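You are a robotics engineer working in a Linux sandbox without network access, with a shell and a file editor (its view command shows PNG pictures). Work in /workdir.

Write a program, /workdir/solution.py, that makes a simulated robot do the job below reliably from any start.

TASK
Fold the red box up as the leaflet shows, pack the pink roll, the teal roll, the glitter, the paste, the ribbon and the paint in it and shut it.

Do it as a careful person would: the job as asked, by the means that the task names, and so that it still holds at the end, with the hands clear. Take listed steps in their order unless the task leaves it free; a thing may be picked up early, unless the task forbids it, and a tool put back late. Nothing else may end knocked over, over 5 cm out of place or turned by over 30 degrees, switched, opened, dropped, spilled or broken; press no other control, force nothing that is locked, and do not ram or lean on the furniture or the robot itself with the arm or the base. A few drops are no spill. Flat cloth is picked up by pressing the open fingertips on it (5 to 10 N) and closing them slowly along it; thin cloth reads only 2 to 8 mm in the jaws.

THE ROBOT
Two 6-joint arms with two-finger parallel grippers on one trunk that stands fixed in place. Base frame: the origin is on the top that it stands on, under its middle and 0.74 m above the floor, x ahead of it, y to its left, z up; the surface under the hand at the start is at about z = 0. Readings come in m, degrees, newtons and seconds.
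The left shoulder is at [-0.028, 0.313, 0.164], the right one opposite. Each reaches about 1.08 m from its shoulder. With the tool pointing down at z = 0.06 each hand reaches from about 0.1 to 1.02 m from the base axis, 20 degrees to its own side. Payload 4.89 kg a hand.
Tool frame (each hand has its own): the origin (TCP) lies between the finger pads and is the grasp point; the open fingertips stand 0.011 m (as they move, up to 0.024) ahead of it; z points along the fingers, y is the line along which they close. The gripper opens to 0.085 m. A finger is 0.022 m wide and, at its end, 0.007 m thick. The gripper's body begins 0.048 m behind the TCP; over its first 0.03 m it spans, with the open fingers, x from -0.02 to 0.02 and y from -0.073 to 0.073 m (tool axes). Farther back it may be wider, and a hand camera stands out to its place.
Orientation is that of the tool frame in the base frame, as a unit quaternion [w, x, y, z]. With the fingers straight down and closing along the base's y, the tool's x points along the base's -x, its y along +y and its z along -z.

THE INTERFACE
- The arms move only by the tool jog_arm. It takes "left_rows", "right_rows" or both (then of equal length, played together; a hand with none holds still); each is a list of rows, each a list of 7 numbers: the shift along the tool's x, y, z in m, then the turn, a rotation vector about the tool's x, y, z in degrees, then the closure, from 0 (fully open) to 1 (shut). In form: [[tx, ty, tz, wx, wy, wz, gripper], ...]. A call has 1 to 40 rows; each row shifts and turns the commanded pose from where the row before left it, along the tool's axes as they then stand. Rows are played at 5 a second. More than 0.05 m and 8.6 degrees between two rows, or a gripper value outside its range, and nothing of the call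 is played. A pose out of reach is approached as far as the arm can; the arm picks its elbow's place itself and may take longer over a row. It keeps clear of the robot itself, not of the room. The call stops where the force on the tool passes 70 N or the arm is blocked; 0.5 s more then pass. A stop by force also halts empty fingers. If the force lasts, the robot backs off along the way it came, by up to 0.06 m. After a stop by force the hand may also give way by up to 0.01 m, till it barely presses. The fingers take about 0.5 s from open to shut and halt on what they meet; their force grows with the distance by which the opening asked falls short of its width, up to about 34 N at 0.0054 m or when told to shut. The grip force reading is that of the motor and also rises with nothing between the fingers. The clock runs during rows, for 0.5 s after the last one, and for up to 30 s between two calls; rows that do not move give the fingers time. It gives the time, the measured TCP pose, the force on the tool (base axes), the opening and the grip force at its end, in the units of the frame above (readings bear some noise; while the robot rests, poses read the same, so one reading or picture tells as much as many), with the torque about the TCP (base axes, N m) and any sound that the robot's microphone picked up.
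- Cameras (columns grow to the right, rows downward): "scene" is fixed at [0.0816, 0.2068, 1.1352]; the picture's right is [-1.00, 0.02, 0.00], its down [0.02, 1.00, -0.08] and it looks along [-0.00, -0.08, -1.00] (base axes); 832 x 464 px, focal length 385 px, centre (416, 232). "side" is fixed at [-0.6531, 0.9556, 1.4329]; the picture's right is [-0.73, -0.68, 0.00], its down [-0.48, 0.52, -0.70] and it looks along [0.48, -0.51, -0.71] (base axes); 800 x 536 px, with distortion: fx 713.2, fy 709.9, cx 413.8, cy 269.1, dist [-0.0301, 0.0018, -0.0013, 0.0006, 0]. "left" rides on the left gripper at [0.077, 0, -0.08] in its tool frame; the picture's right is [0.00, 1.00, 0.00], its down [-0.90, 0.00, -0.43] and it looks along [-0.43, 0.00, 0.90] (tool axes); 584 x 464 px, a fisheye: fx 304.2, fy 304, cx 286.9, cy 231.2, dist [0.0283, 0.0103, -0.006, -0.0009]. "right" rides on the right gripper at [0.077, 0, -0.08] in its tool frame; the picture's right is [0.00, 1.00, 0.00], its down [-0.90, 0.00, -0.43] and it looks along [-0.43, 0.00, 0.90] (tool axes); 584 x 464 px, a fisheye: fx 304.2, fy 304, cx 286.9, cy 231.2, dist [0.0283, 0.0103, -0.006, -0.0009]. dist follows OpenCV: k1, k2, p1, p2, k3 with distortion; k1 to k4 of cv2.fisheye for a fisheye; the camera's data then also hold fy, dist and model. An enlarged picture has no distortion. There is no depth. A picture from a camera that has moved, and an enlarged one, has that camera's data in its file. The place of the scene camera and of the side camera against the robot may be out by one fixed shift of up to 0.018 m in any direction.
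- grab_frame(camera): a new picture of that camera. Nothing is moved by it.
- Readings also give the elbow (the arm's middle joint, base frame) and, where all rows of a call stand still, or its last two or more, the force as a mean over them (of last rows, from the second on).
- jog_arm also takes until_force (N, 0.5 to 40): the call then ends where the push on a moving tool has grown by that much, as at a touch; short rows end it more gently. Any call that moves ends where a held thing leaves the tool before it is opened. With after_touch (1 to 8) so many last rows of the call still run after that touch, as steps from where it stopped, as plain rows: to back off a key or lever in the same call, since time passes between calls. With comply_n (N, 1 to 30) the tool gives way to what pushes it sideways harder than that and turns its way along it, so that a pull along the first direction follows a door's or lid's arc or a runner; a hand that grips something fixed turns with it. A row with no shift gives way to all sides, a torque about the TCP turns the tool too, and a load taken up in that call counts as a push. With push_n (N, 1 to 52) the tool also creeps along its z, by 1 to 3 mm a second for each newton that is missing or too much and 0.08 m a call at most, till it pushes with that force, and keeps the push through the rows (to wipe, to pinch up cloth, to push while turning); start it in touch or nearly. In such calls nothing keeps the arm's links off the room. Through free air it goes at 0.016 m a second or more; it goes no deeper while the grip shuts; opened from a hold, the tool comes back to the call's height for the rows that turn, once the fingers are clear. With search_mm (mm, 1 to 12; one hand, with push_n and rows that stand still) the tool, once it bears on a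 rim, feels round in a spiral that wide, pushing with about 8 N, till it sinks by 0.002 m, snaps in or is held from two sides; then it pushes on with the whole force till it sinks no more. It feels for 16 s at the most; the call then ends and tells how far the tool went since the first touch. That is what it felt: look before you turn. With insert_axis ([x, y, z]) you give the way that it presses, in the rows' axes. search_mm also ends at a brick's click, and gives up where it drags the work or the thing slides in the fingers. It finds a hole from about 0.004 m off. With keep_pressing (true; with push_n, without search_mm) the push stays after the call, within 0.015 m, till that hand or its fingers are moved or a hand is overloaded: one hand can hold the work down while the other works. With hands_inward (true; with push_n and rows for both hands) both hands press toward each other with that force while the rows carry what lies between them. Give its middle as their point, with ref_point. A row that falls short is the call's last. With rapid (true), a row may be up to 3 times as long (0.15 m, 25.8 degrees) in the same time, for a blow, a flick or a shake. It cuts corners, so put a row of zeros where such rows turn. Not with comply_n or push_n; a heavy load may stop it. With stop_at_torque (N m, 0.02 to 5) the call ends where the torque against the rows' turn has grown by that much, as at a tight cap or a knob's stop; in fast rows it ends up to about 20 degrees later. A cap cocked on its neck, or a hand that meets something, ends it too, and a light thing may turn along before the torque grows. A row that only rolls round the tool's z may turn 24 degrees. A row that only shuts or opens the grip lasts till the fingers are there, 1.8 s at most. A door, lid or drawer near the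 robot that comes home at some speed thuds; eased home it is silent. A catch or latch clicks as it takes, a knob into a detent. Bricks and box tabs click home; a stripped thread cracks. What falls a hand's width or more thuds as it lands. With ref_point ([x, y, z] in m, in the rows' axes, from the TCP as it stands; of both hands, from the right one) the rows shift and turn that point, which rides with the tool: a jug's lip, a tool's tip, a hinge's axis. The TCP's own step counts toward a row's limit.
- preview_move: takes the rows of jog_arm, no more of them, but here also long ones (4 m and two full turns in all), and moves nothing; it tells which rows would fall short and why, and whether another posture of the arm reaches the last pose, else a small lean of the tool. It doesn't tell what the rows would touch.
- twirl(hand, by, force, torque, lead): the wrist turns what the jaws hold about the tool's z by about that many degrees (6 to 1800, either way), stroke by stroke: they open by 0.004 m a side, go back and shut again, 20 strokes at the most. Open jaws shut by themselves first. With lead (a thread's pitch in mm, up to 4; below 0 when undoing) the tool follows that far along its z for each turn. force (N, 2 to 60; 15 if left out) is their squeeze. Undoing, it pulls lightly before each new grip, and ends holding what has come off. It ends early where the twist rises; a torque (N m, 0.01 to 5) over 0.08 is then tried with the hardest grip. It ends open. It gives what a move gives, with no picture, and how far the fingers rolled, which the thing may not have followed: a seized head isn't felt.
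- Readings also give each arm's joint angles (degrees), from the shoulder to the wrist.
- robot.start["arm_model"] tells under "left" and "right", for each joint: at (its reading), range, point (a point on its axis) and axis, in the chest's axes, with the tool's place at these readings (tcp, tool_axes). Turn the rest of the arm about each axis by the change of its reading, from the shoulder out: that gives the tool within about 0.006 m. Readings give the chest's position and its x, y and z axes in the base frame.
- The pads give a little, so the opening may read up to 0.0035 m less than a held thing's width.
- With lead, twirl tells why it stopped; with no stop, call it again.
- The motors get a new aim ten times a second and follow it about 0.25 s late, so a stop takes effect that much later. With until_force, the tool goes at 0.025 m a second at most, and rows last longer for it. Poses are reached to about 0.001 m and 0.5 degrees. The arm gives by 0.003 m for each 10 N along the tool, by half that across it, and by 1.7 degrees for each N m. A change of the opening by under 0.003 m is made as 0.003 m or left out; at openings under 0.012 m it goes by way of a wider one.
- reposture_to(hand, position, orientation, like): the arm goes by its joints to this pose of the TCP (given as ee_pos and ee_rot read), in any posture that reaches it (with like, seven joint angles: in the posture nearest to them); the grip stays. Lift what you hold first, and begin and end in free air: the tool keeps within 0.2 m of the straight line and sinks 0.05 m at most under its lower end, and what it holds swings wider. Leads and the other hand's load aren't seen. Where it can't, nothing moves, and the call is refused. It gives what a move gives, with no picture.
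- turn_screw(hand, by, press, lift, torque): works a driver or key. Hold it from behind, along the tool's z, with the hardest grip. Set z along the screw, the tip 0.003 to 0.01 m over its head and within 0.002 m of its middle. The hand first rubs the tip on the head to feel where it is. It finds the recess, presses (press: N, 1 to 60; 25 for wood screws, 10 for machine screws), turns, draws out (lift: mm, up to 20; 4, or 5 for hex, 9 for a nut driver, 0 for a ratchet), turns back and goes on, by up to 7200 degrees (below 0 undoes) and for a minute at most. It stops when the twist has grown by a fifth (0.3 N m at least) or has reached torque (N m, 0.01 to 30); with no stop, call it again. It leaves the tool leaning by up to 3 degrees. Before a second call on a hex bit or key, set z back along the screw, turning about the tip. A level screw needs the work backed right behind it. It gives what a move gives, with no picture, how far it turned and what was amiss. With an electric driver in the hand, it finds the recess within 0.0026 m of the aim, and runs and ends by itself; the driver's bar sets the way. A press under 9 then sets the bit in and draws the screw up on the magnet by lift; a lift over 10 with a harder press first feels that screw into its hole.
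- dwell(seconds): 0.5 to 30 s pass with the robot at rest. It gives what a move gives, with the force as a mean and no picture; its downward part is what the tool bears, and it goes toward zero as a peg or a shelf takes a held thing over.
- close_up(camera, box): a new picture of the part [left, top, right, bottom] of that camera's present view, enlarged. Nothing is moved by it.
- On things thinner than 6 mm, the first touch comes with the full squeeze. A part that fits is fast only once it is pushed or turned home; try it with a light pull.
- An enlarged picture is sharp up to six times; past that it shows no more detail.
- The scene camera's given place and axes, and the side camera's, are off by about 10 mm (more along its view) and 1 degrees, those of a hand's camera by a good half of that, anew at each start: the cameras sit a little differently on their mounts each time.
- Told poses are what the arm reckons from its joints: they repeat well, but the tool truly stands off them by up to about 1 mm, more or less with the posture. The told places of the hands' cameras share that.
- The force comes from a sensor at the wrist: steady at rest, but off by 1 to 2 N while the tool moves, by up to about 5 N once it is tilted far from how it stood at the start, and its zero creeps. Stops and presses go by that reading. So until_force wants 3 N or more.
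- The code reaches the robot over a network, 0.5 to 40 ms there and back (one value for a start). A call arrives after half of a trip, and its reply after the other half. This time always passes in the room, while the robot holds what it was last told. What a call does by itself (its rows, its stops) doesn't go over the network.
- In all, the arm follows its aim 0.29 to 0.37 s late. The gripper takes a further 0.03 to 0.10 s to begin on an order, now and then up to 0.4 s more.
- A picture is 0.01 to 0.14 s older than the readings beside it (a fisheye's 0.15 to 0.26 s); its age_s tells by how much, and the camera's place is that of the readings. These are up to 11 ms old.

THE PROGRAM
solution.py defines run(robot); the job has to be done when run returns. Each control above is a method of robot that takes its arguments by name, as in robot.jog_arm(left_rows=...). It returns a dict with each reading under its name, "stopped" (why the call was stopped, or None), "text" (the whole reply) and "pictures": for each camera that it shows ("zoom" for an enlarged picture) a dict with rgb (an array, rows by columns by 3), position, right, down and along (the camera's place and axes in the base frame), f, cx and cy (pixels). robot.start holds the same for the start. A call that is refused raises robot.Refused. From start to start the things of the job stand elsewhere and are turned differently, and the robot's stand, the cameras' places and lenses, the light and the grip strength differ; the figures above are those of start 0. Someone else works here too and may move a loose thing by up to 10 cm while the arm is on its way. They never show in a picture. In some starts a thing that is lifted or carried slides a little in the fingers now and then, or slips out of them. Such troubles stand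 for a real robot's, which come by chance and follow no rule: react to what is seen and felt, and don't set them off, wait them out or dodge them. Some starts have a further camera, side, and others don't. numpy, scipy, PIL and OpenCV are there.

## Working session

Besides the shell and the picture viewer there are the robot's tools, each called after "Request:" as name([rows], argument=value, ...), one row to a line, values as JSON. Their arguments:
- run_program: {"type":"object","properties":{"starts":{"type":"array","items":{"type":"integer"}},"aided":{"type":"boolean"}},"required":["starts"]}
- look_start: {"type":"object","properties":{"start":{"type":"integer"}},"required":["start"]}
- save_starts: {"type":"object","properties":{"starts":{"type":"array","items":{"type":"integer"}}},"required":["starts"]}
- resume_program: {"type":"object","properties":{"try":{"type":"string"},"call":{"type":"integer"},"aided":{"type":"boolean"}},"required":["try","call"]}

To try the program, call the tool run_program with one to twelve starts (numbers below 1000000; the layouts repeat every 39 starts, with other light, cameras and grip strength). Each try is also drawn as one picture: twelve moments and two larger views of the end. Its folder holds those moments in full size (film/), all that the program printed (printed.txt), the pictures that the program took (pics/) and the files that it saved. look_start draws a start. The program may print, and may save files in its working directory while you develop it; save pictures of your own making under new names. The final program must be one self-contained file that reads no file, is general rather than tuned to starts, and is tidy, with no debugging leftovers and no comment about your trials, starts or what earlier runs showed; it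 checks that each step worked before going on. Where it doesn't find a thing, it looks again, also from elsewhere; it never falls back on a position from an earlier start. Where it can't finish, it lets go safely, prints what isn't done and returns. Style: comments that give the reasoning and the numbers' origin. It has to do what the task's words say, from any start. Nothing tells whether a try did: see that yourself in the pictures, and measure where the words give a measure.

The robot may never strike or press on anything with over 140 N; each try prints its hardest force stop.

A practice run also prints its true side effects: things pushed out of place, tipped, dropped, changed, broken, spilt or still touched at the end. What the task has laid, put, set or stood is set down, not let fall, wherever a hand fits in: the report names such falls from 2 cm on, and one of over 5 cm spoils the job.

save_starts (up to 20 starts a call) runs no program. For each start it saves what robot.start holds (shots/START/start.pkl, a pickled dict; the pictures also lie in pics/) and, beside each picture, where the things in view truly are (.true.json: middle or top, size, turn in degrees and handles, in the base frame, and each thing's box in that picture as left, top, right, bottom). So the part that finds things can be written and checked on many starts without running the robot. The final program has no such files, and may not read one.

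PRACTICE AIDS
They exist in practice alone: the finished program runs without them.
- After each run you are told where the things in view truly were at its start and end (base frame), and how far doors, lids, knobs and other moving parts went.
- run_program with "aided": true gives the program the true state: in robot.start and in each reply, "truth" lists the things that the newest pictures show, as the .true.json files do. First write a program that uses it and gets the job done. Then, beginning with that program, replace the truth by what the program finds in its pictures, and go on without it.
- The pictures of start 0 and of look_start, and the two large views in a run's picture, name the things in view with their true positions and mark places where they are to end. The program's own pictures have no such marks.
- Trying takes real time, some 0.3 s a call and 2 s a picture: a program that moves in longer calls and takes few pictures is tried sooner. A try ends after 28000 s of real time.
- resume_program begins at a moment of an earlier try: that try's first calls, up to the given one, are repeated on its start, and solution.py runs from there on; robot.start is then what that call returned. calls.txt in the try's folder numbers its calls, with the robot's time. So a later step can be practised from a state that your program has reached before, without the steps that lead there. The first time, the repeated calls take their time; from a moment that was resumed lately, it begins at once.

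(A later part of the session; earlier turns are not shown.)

Request:
run_program(starts=[1], aided=true)

```text
start 1: the program ran to its end; ended at 6 s after 13 calls; force stops 0; side effects: none; picture: runs/003_start1/film.png
truly, at the start (base frame, m): red box middle [0.154, 0.068, 0.002], turned -105.0 degrees; roll middle [0.065, -0.15, 0.017], turned -89.0 degrees; red box inside top [0.156, 0.067, 0.003], turned -105.0 degrees; roll middle [0.066, -0.226, 0.017], turned -89.0 degrees; glitter middle [0.137, -0.149, 0.018], turned -89.0 degrees; paste middle [0.138, -0.225, 0.018], turned -89.0 degrees; ribbon middle [0.209, -0.148, 0.017], turned -89.0 degrees; paint middle [0.21, -0.224, 0.017], turned -89.0 degrees; red box lid flap middle [0.422, -0.003, 0.002], turned to 0.0 degrees (shut 90.0, open 0.0); red box lid middle [0.337, 0.019, 0.002], turned to 0.0 degrees (shut 90.0, open 0.0); red box right lid wing middle [0.314, -0.08, 0.002], turned to 0.0 degrees (shut 90.0, open 0.0); red box left lid wing middle [0.366, 0.116, 0.002], turned to 0.0 degrees (shut 90.0, open 0.0); red box back wall middle [0.248, 0.043, 0.002], turned to -0.0 degrees (shut 90.0, open 0.0); red box right back ear middle [0.219, -0.065, 0.002], turned to 0.0 degrees (shut 90.0, open 0.0); red box left back ear middle [0.277, 0.151, 0.002], turned to 0.0 degrees (shut 90.0, open 0.0); board of kit goods middle [0.137, -0.187, 0.004], turned -89.0 degrees
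truly, at the end (base frame, m): red box middle [0.154, 0.068, 0.002], turned -105.0 degrees; roll middle [0.065, -0.15, 0.017], turned -89.0 degrees; red box inside top [0.156, 0.067, 0.003], turned -105.0 degrees; roll middle [0.066, -0.226, 0.017], turned -89.0 degrees; glitter middle [0.137, -0.149, 0.018], turned -89.0 degrees; paste middle [0.138, -0.225, 0.018], turned -89.0 degrees; ribbon middle [0.209, -0.148, 0.017], turned -89.0 degrees; paint middle [0.21, -0.224, 0.017], turned -89.0 degrees; red box left lid wing middle [0.366, 0.116, 0.002], turned to 0.0 degrees (shut 90.0, open 0.0); red box lid flap middle [0.422, -0.003, 0.002], turned to 0.0 degrees (shut 90.0, open 0.0); red box lid middle [0.337, 0.019, 0.002], turned to 0.0 degrees (shut 90.0, open 0.0); red box left back ear middle [0.277, 0.151, 0.002], turned to 0.0 degrees (shut 90.0, open 0.0); red box back wall middle [0.248, 0.043, 0.002], turned to -0.0 degrees (shut 90.0, open 0.0); red box right lid wing middle [0.314, -0.08, 0.002], turned to 0.0 degrees (shut 90.0, open 0.0); red box right back ear middle [0.219, -0.065, 0.002], turned to 0.0 degrees (shut 90.0, open 0.0); red box left side middle [0.183, 0.176, 0.002], turned to -0.0 degrees (shut 90.0, open 0.0)
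truly, parts that move: red box lid flap turns from 90 (shut) to 0 (open) degrees: 0 at the start, 0 to 0 on the way, 0 at the end; red box lid turns from 90 (shut) to 0 (open) degrees: 0 at the start, 0 to 0 on the way, 0 at the end; red box right lid wing turns from 90 (shut) to 0 (open) degrees: 0 at the start, 0 to 0 on the way, 0 at the end; red box left lid wing turns from 90 (shut) to 0 (open) degrees: 0 at the start, 0 to 0 on the way, 0 at the end; red box back wall turns from 90 (shut) to 0 (open) degrees: -0 at the start, -0 to -0 on the way, -0 at the end; red box right back ear turns from 90 (shut) to 0 (open) degrees: 0 at the start, 0 to 0 on the way, 0 at the end; red box left back ear turns from 90 (shut) to 0 (open) degrees: 0 at the start, 0 to 0 on the way, 0 at the end; red box left side turns from 90 (shut) to 0 (open) degrees: -0 at the start, -0 to -0 on the way, -0 at the end
.26, 0.0], 'pivot': [0.177, 0.151, 0.002], 'now': -0.0, 'shut_open': [90.0, 0.0]}]
time: 3.4
left_ee_pos: [0.1994, 0.0698, 0.12]
left_ee_rot: [-0.216, -0.001, 0.976, 0.001]
left_wrist_force: [1.1, -0.5, 1.3]
left_ft_torque: [0.09, 0.06, -0.03]
left_grip_width: 0.0851
left_grasp_force: 0.1
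left_joint angles: [37.1, -2.4, 0.0, 125.5, 102.7, 75.4, 34.5]
left_elbow: [0.042, 0.425, 0.5889]
right_ee_pos: [0.3075, -0.3625, 0.3301]
right_ee_rot: [0.003, 0.0, 1.0, -0.002]
right_wrist_force: [0.1, 0.2, -0.2]
right_ft_torque: [-0.03, 0.01, -0.01]
right_grip_width: 0.0851
right_grasp_force: 0.0
right_joint angles: [-18.7, -39.3, 0.0, 117.7, 78.8, 90.1, -18.6]
right_elbow: [-0.193, -0.327, 0.4931]
left joints allow a turn about the tool's z of: [210.0, -140.0]
chest position: [0.0, -0.0, 0.164]
chest axes: [[1.0, 0.0, 0.0], [0.0, 1.0, 0.0], [0.0, 0.0, 1.0]]
head pan, tilt: [2.4, 65.3] []
time: 4.7
left_ee_pos: [0.301, 0.0697, 0.1197]
left_ee_rot: [-0.216, -0.001, 0.976, 0.001]
left_wrist_force: [1.3, -0.6, 1.0]
left_ft_torque: [0.09, 0.1, -0.04]
left_grip_width: 0.0851
left_grasp_force: 0.0
left_joint angles: [29.8, 6.5, 0.0, 115.8, 100.2, 77.9, 27.5]
left_elbow: [0.098, 0.3901, 0.5861]
right_ee_pos: [0.3076, -0.3626, 0.3301]
right_ee_rot: [0.003, 0.0, 1.0, -0.002]
right_wrist_force: [-0.1, 0.1, -0.1]
right_ft_torque: [-0.02, -0.02, 0.01]
right_grip_width: 0.0851
right_grasp_force: 0.1
right_joint angles: [-18.6, -39.3, 0.0, 117.7, 78.8, 90.1, -18.6]
right_elbow: [-0.193, -0.327, 0.4931]
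left joints allow a turn about the tool's z of: [200.0, -140.0]
chest position: [0.0, -0.0, 0.164]
chest axes: [[1.0, 0.0, 0.0], [0.0, 1.0, 0.0], [0.0, 0.0, 1.0]]
head pan, tilt: [2.4, 65.3] []
time: 6.0
left_ee_pos: [0.3989, 0.0701, 0.1193]
left_ee_rot: [-0.217, 0.004, 0.976, -0.003]
left_wrist_force: [0.7, -0.7, 0.8]
left_ft_torque: [0.09, 0.04, -0.06]
left_grip_width: 0.0851
left_grasp_force: 0.1
left_joint angles: [24.6, 15.7, 0.0, 104.2, 96.9, 79.6, 21.9]
left_elbow: [0.162, 0.366, 0.5729]
right_ee_pos: [0.3076, -0.3626, 0.3301]
right_ee_rot: [0.003, 0.0, 1.0, -0.002]
right_wrist_force: [-0.1, -0.1, 0.0]
right_ft_torque: [0.02, -0.02, 0.01]
right_grip_width: 0.0851
right_grasp_force: 0.0
right_joint angles: [-18.6, -39.3, 0.0, 117.7, 78.8, 90.1, -18.6]
right_elbow: [-0.193, -0.327, 0.4931]
left joints allow a turn about the tool's z of: [190.0, -150.0]
chest position: [0.0, -0.0, 0.164]
chest axes: [[1.0, 0.0, 0.0], [0.0, 1.0, 0.0], [0.0, 0.0, 1.0]]
head pan, tilt: [2.4, 65.3] []
```

```bash
cd /workdir; ls -R runs; head -c 5000 runs/003_start1/printed.txt; cat runs/003_start1/calls.txt
```

```text
runs:
003_start1

runs/003_start1:
calls.txt
film
film.png
pics
printed.txt
solution.py

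runs/003_start1/film:
00_0s.png
01_0s.png
02_0s.png
03_6s.png
04_6s.png
05_6s.png
06_6s.png
07_6s.png
08_6s.png
09_6s.png
10_6s.png
11_6s.png

runs/003_start1/pics:
000_left.json
000_left.png
000_right.json
000_right.png
000_scene.json
000_scene.png
000_side.json
000_side.png
001_zoom.json
001_zoom.png
003_left.json
003_left.png
005_left.json
005_left.png
007_left.json
007_left.png
010_left.json
010_left.png
011_zoom.json
011_zoom.png
012_zoom.json
012_zoom.png
013_zoom.json
013_zoom.png
014_zoom.json
014_zoom.png
/workdir/runs/003_start1 ['.link', 'solution.py', 'printed.txt', 'pics'] True 3.13.15 (main, Aug  5 2026, 12:25:43) [GCC 15.3.0] ['Refused', '__class__', '__delattr__', '__dict__', '__dir__', '__doc__', '__eq__', '__firstlineno__', '__format__', '__ge__', '__getattr__', '__getattribute__', '__getstate__', '__gt__', '__hash__', '__init__', '__init_subclass__', '__le__', '__lt__', '__module__', '__ne__', '__new__', '__reduce__', '__reduce_ex__', '__repr__', '__setattr__', '__sizeof__', '__static_attributes__', '__str__', '__subclasshook__', '__weakref__', '_answer', '_n', 'start']
[{'name': 'red box', 'centre': [0.154, 0.068, 0.002], 'size': [0.173, 0.143, 0.003], 'yaw': -105.0, 'tilt': 0, 'foot_top_z': [0.0, 0.003]}, {'name': 'roll', 'centre': [0.065, -0.15, 0.017], 'size': [0.042, 0.042, 0.018], 'yaw': -89.0, 'tilt': 0, 'foot_top_z': [0.008, 0.026]}, {'name': 'red box inside', 'top': [0.156, 0.067, 0.003], 'size': [0.146, 0.106], 'yaw': -105.0}, {'name': 'roll', 'centre': [0.066, -0.226, 0.017], 'size': [0.042, 0.042, 0.018], 'yaw': -89.0, 'tilt': 0, 'foot_top_z': [0.008, 0.026]}, {'name': 'glitter', 'centre': [0.137, -0.149, 0.018], 'size': [0.039, 0.039, 0.019], 'yaw': -89.0, 'tilt': 0, 'foot_top_z': [0.008, 0.027]}, {'name': 'paste', 'centre': [0.138, -0.225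, 0.018], 'size': [0.039, 0.039, 0.019], 'yaw': -89.0, 'tilt': 0, 'foot_top_z': [0.008, 0.027]}, {'name': 'ribbon', 'centre': [0.209, -0.148, 0.017], 'size': [0.04, 0.04, 0.018], 'yaw': -89.0, 'tilt': 0, 'foot_top_z': [0.008, 0.026]}, {'name': 'paint', 'centre': [0.21, -0.224, 0.017], 'size': [0.046, 0.034, 0.018], 'yaw': -89.0, 'tilt': 0, 'foot_top_z': [0.008, 0.026]}, {'name': 'red box lid flap', 'centre': [0.422, -0.003, 0.002], 'handles': [[0.435, -0.007, 0.002]], 'moves': 'turns', 'axis': [-0.26, -0.97, 0.0], 'pivot': [0.401, 0.002, 0.002], 'now': 0.0, 'shut_open': [90.0, 0.0]}, {'name': 'red box lid', 'centre': [0.337, 0.019, 0.002], 'moves': 'turns', 'axis': [-0.26, -0.97, 0.0], 'pivot': [0.273, 0.036, 0.002], 'now': 0.0, 'shut_open': [90.0, 0.0]}, {'name': 'red box right lid wing', 'centre': [0.314, -0.08, 0.002], 'handles': [[0.322, -0.098, 0.002]], 'moves': 'turns', 'axis': [-0.97, 0.26, 0.0], 'pivot': [0.316, -0.06, 0.002], 'now': 0.0, 'shut_open': [90.0, 0.0]}, {'name': 'red box left lid wing', 'centre': [0.366, 0.116, 0.002], 'handles': [[0.382, 0.128, 0.002]], 'moves': 'turns', 'axis': [0.97, -0.26, 0.0], 'pivot': [0.358, 0.098, 0.002], 'now': 0.0, 'shut_open': [90.0, 0.0]}, {'name': 'red box back wall', 'centre': [0.248, 0.043, 0.002], 'moves': 'turns', 'axis': [-0.26, -0.97, 0.0], 'pivot': [0.224, 0.049, 0.002], 'now': -0.0, 'shut_open': [90.0, 0.0]}, {'name': 'red box right back ear', 'centre': [0.219, -0.065, 0.002], 'handles': [[0.241, -0.067, 0.002]], 'moves': 'turns', 'axis': [-0.26, -0.97, 0.0], 'pivot': [0.191, -0.059, 0.002], 'now': 0.0, 'shut_open': [90.0, 0.0]}, {'name': 'red box left back ear', 'centre': [0.277, 0.151, 0.002], 'handles': [[0.295, 0.136, 0.002]], 'moves': 'turns', 'axis': [-0.26, -0.97, 0.0], 'pivot': [0.249, 0.159, 0.002], 'now':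 0.0, 'shut_open': [90.0, 0.0]}, {'name': 'board of kit goods', 'centre': [0.137, -0.187, 0.004], 'size': [0.15, 0.22, 0.008], 'yaw': -89.0, 'tilt': 0, 'foot_top_z': [0.0, 0.008]}]
3.57 times; it has an f, cx and cy of its own
time: 1.8
left_ee_pos: [0.3005, 0.0701, 0.2506]
left_ee_rot: [-0.216, -0.001, 0.976, 0.0]
left_wrist_force: [1.2, -1.2, 1.3]
left_ft_torque: [0.18, 0.07, -0.07]
left_grip_width: 0.0851
left_grasp_force: 0.1
left_joint angles: [29.7, -0.7, 0.0, 102.7, 80.1, 77.9, 27.5]
left_elbow: [0.0519, 0.417, 0.589]
right_ee_pos: [0.3075, -0.3625, 0.3301]
right_ee_rot: [0.003, 0.0, 1.0, -0.002]
right_wrist_force: [-0.1, 0.0, 0.0]
right_ft_torque: [0.01, -0.01, 0.0]
right_grip_width: 0.0851
right_grasp_force: 0.2
right_joint angles: [-18.7, -39.3, 0.0, 117.7, 78.8, 90.0, -18.6]
right_elbow: [-0.193, -0.327, 0.4931]
left joints allow a turn about the tool's z of: [200.0, -140.0]
chest position: [0.0, -0.0, 0.164]
chest axes: [[1.0, 0.0001, 0.0], [-0.0001, 1.0, 0.0], [0.0, 0.0, 1.0]]
head pan, tilt: [2.4, 65.3] []
taken dict_keys(['stopped', 'text', 'taken', 'truth', 'pictures']) [{'name': 'red box', 'centre': [0.154, 0.068, 0.002], 'size': [0.173, 0.143, 0.003], 'yaw': -105.0, 'tilt': 0, 'foot_top_z': [0.0, 0.003]}, {'name': 'roll', 'centre': [0.065, -0.15, 0.017], 'size': [0.042, 0.042, 0.018], 'yaw': -89.0, 'tilt': 0, 'foot_top_z': [0.008, 0.026]}, {'name': 'red box inside', 'top': [0.156, 0.067, 0.003], 'size': [0.146, 0.106], 'yaw': -105.0}, {'name': 'roll', 'centre': [0.066, -0.226, 0.017], 'size': [0.042, 0.042, 0.018], 'yaw': -89.0, 'tilt': 0, 'foot_top_z': [0.008, 0.026]}, {'name': 'glitter', 'centre': [0.137, -0.149, 0.018], 'size': [0.039, 0.039, 0.019], 'yaw': -89.0, 'tilt': 0, 'foot_top_z': [0.008, 0.027]}, {'name': 'paste', 'centre': [0.138, -0.225, 0.018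], 'size': [0.039, 0.039, 0.019], 'yaw': -89.0, 'tilt': 0, 'foot_top_z': [0.008, 0.027]}, {'name': 'ribbon', 'c1 0.1 s close_up
2 1.8 s jog_arm
3 1.8 s grab_frame
4 3.4 s jog_arm
5 3.5 s grab_frame
6 4.7 s jog_arm
7 4.7 s grab_frame
8 6.0 s jog_arm
9 6.0 s grab_frame
10 6.0 s close_up
11 6.1 s close_up
12 6.1 s close_up
13 6.2 s close_up
```

```bash
cd /workdir/runs/003_start1/pics; python3 -c "
import cv2,numpy as np
ims=[cv2.imread(f'{s}_left.png') for s in ['003','005','007','010']]
cv2.imwrite('/tmp/m.png',np.vstack([np.hstack(ims[i:i+2]) for i in (0,2)]))
ims=[cv2.resize(cv2.imread(f'{s}_zoom.png'),(800,540)) for s in ['011','012','013','014']]
cv2.imwrite('/tmp/m2.png',np.vstack([np.hstack(ims[i:i+2]) for i in (0,2)]))
"; cat 011_zoom.json; python3 -c "
import cv2; print(cv2.imread('011_zoom.png').shape)"
```

```text
{"position": [-0.086, 0.0032, 0.8116], "right": [0.0424, -0.9991, 0.0], "down": [-0.908, -0.0385, -0.4173], "along": [0.4169, 0.0177, -0.9088], "f": 2323.6, "cx": 2029.3, "cy": 1049.4, "age_s": 0.044}(464, 832, 3)
```

View /tmp/m.png

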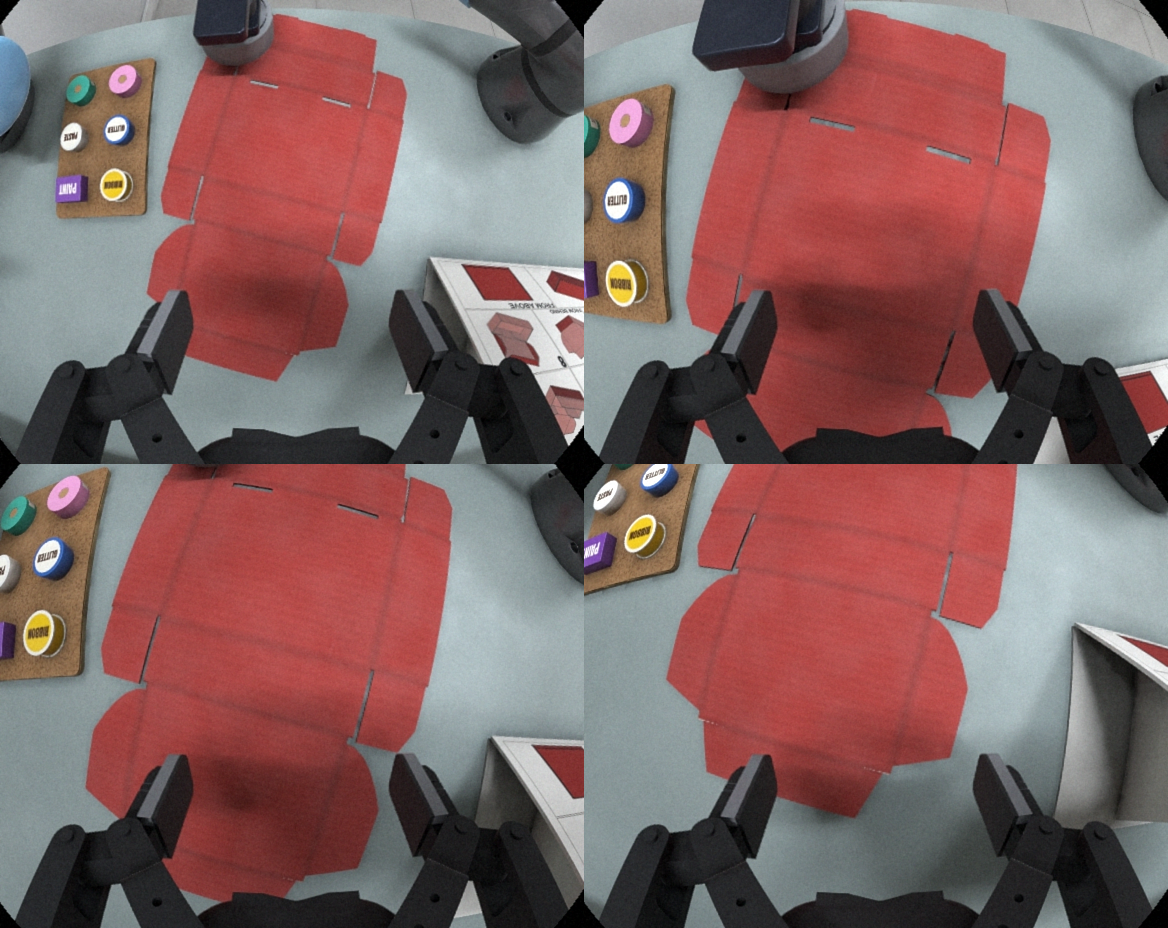

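View /tmp/m2.png

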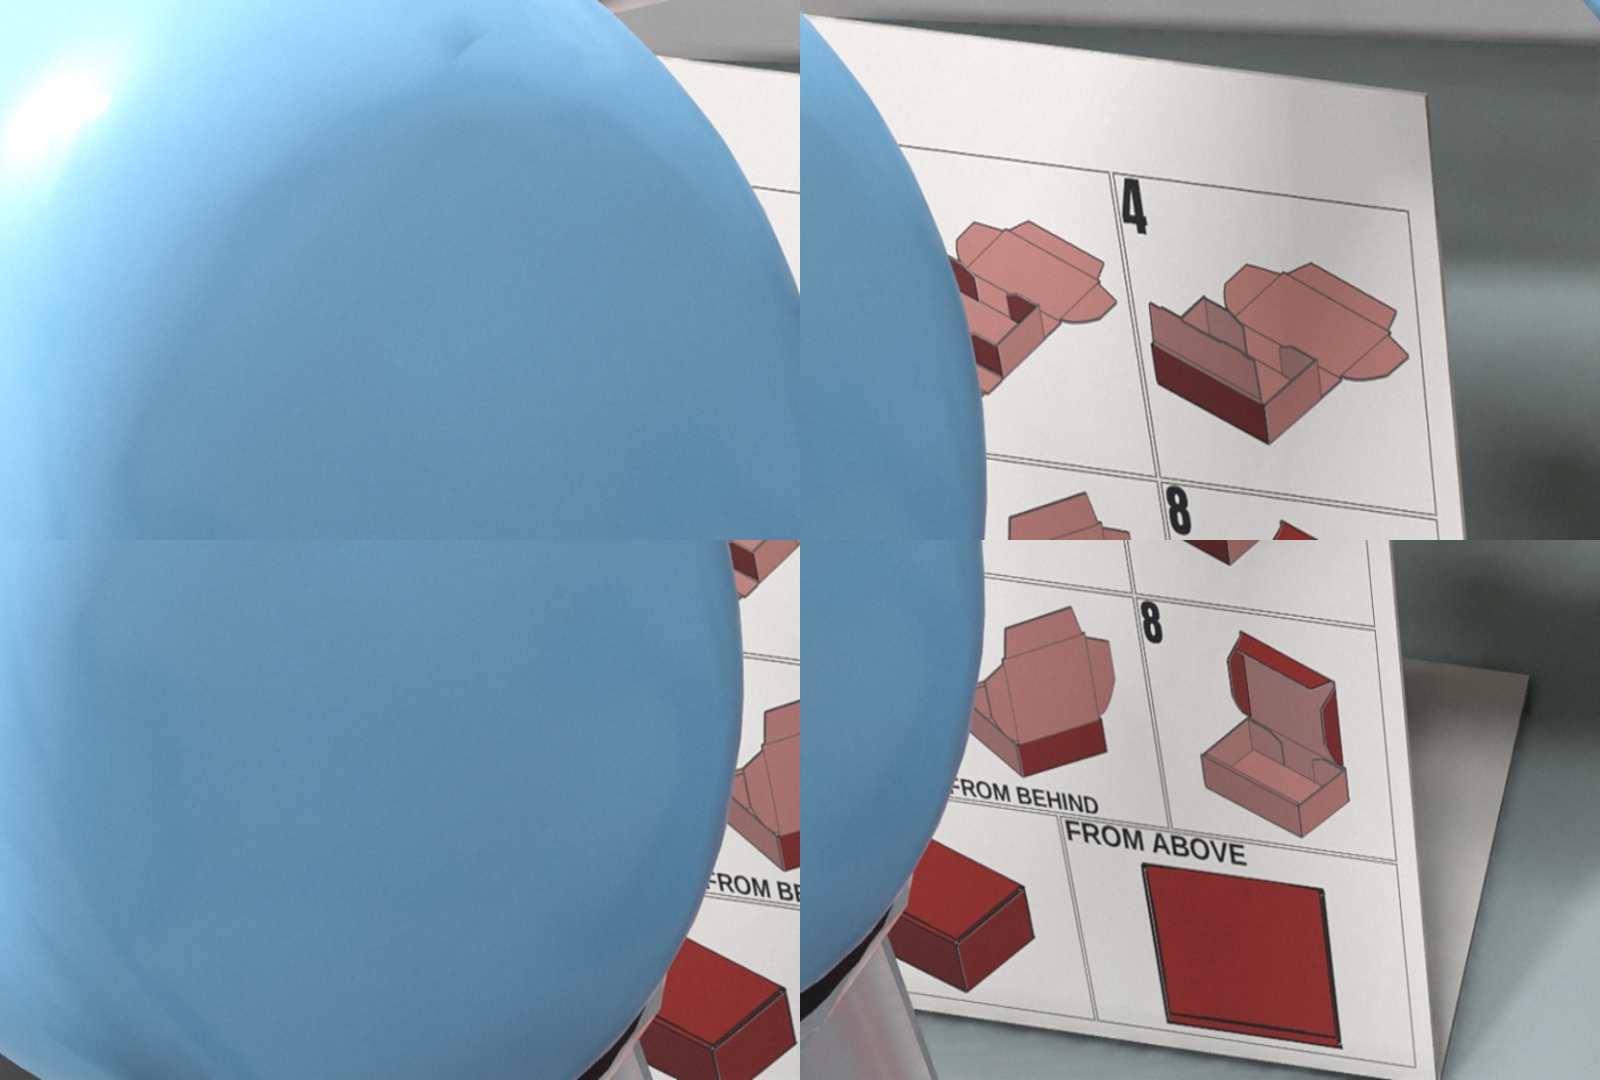

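```bash
cd /workdir; cat > solution.py <<'E'
import numpy as np, os, sys, time
from scipy.spatial.transform import Rotation as Rot
def pose(r,h):
    q=r[h+'_ee_rot']; return np.array(r[h+'_ee_pos']),Rot.from_quat([q[1],q[2],q[3],q[0]]).as_matrix()
def rows(p0,R0,p1,R1,g):
    rv=Rot.from_matrix(R0.T@R1).as_rotvec()
    n=int(max(1,np.ceil(np.linalg.norm(p1-p0)/0.04),np.ceil(np.degrees(np.linalg.norm(rv))/8)))
    out=[];R=R0
    for i in range(n):
        out.append([*map(float,R.T@(p1-p0)/n),*map(float,np.degrees(rv)/n),g]); R=R@Rot.from_rotvec(rv/n).as_matrix()
    return out
DOWN=np.diag([-1.,1,-1])
def run(robot):
    r=robot.start
    def go(h,p,R):
        nonlocal r
        p0,R0=pose(r,h)
        r=robot.jog_arm(**{h+'_rows':rows(p0,R0,np.array(p),R,0)})
        print(r['stopped'],r[h+'_ee_pos'],r[h+'_joint angles'])
    for b in [[140,90,240,146],[230,95,330,151],[150,130,250,186],[235,135,335,191],[160,160,260,216]]:
        robot.close_up(camera='scene',box=b)
    go('left',[0.20,0.07,0.12],Rot.from_euler('y',25,degrees=True).as_matrix()@DOWN)
    robot.close_up(camera='left',box=[80,0,330,150])
    robot.close_up(camera='left',box=[280,0,500,180])
    robot.close_up(camera='side',box=[400,250,560,380])
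    robot.close_up(camera='scene',box=[320,250,480,360])
    go('left',[0.16,0.04,0.05],Rot.from_euler('y',45,degrees=True).as_matrix()@DOWN)
    robot.grab_frame(camera='left')
E
```

```text
(no output)
```

Request:
run_program(starts=[1])

```text
start 1: the program ran to its end; ended at 4 s after 12 calls; force stops 0; side effects: none; picture: runs/004_start1/film.png
truly, at the start (base frame, m): red box middle [0.154, 0.068, 0.002], turned -105.0 degrees; roll middle [0.065, -0.15, 0.017], turned -89.0 degrees; red box inside top [0.156, 0.067, 0.003], turned -105.0 degrees; roll middle [0.066, -0.226, 0.017], turned -89.0 degrees; glitter middle [0.137, -0.149, 0.018], turned -89.0 degrees; paste middle [0.138, -0.225, 0.018], turned -89.0 degrees; ribbon middle [0.209, -0.148, 0.017], turned -89.0 degrees; paint middle [0.21, -0.224, 0.017], turned -89.0 degrees; red box lid flap middle [0.422, -0.003, 0.002], turned to 0.0 degrees (shut 90.0, open 0.0); red box lid middle [0.337, 0.019, 0.002], turned to 0.0 degrees (shut 90.0, open 0.0); red box right lid wing middle [0.314, -0.08, 0.002], turned to 0.0 degrees (shut 90.0, open 0.0); red box left lid wing middle [0.366, 0.116, 0.002], turned to 0.0 degrees (shut 90.0, open 0.0); red box back wall middle [0.248, 0.043, 0.002], turned to -0.0 degrees (shut 90.0, open 0.0); red box right back ear middle [0.219, -0.065, 0.002], turned to 0.0 degrees (shut 90.0, open 0.0); red box left back ear middle [0.277, 0.151, 0.002], turned to 0.0 degrees (shut 90.0, open 0.0); board of kit goods middle [0.137, -0.187, 0.004], turned -89.0 degrees
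truly, at the end (base frame, m): red box middle [0.154, 0.068, 0.002], turned -105.0 degrees; roll middle [0.065, -0.15, 0.017], turned -89.0 degrees; red box inside top [0.156, 0.067, 0.003], turned -105.0 degrees; roll middle [0.066, -0.226, 0.017], turned -89.0 degrees; glitter middle [0.137, -0.149, 0.018], turned -89.0 degrees; paste middle [0.138, -0.225, 0.018], turned -89.0 degrees; ribbon middle [0.209, -0.148, 0.017], turned -89.0 degrees; paint middle [0.21, -0.224, 0.017], turned -89.0 degrees; red box right side middle [0.126, -0.041, 0.002], turned to -0.0 degrees (shut 90.0, open 0.0); red box back wall middle [0.248, 0.043, 0.002], turned to -0.0 degrees (shut 90.0, open 0.0); red box front wall middle [0.06, 0.093, 0.002], turned to -0.0 degrees (shut 90.0, open 0.0); red box right back ear middle [0.219, -0.065, 0.002], turned to 0.0 degrees (shut 90.0, open 0.0); red box left side middle [0.183, 0.176, 0.002], turned to -0.0 degrees (shut 90.0, open 0.0); red box right front ear middle [0.031, -0.016, 0.002], turned to -0.0 degrees (shut 90.0, open 0.0); red box wall top middle [0.032, 0.1, 0.002], turned to -0.0 degrees (shut 90.0, open 0.0); red box left back ear middle [0.277, 0.151, 0.002], turned to 0.0 degrees (shut 90.0, open 0.0)
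truly, parts that move: red box lid flap turns from 90 (shut) to 0 (open) degrees: 0 at the start, 0 to 0 on the way, 0 at the end; red box lid turns from 90 (shut) to 0 (open) degrees: 0 at the start, 0 to 0 on the way, 0 at the end; red box right lid wing turns from 90 (shut) to 0 (open) degrees: 0 at the start, 0 to 0 on the way, 0 at the end; red box left lid wing turns from 90 (shut) to 0 (open) degrees: 0 at the start, 0 to 0 on the way, 0 at the end; red box back wall turns from 90 (shut) to 0 (open) degrees: -0 at the start, -0 to -0 on the way, -0 at the end; red box right back ear turns from 90 (shut) to 0 (open) degrees: 0 at the start, 0 to 0 on the way, 0 at the end; red box left back ear turns from 90 (shut) to 0 (open) degrees: 0 at the start, 0 to 0 on the way, 0 at the end; red box left side turns from 90 (shut) to 0 (open) degrees: -0 at the start, -0 to -0 on the way, -0 at the end
None [0.1999, 0.0699, 0.1201] [37.0, -2.5, 0.0, 125.6, 102.9, 75.3, 34.4]
None [0.1605, 0.0391, 0.0499] [37.9, 14.8, 0.0, 123.3, 99.8, 64.4, 29.0]
```

```bash
cd /workdir; cat > mont.py <<'E'
import sys,cv2,numpy as np
# usage: mont.py out cols width files...
out=sys.argv[1]; c=int(sys.argv[2]); w=int(sys.argv[3]); fs=sys.argv[4:]
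ims=[]
for f in fs:
    i=cv2.imread(f); i=cv2.resize(i,(w,int(i.shape[0]*w/i.shape[1])),interpolation=cv2.INTER_AREA)
    cv2.putText(i,f.split('/')[-1][:-4],(3,14),0,0.45,(0,255,255),1); ims.append(i)
h=max(i.shape[0] for i in ims)
ims=[np.pad(i,((0,h-i.shape[0]),(0,0),(0,0))) for i in ims]
while len(ims)%c: ims.append(ims[0]*0)
cv2.imwrite(out,np.vstack([np.hstack(ims[i:i+c]) for i in range(0,len(ims),c)]))
E
ls runs/004_start1/pics/*.png; cd runs/004_start1/pics; python3 ../../../mont.py /tmp/m.png 2 800 00[1-5]_zoom.png;  python3 ../../../mont.py /tmp/m2.png 2 700 $(ls *.png | tail -5)
```

```text
runs/004_start1/pics/000_left.png
runs/004_start1/pics/000_right.png
runs/004_start1/pics/000_scene.png
runs/004_start1/pics/000_side.png
runs/004_start1/pics/001_zoom.png
runs/004_start1/pics/002_zoom.png
runs/004_start1/pics/003_zoom.png
runs/004_start1/pics/004_zoom.png
runs/004_start1/pics/005_zoom.png
runs/004_start1/pics/007_zoom.png
runs/004_start1/pics/008_zoom.png
runs/004_start1/pics/009_zoom.png
runs/004_start1/pics/010_zoom.png
runs/004_start1/pics/012_left.png
```

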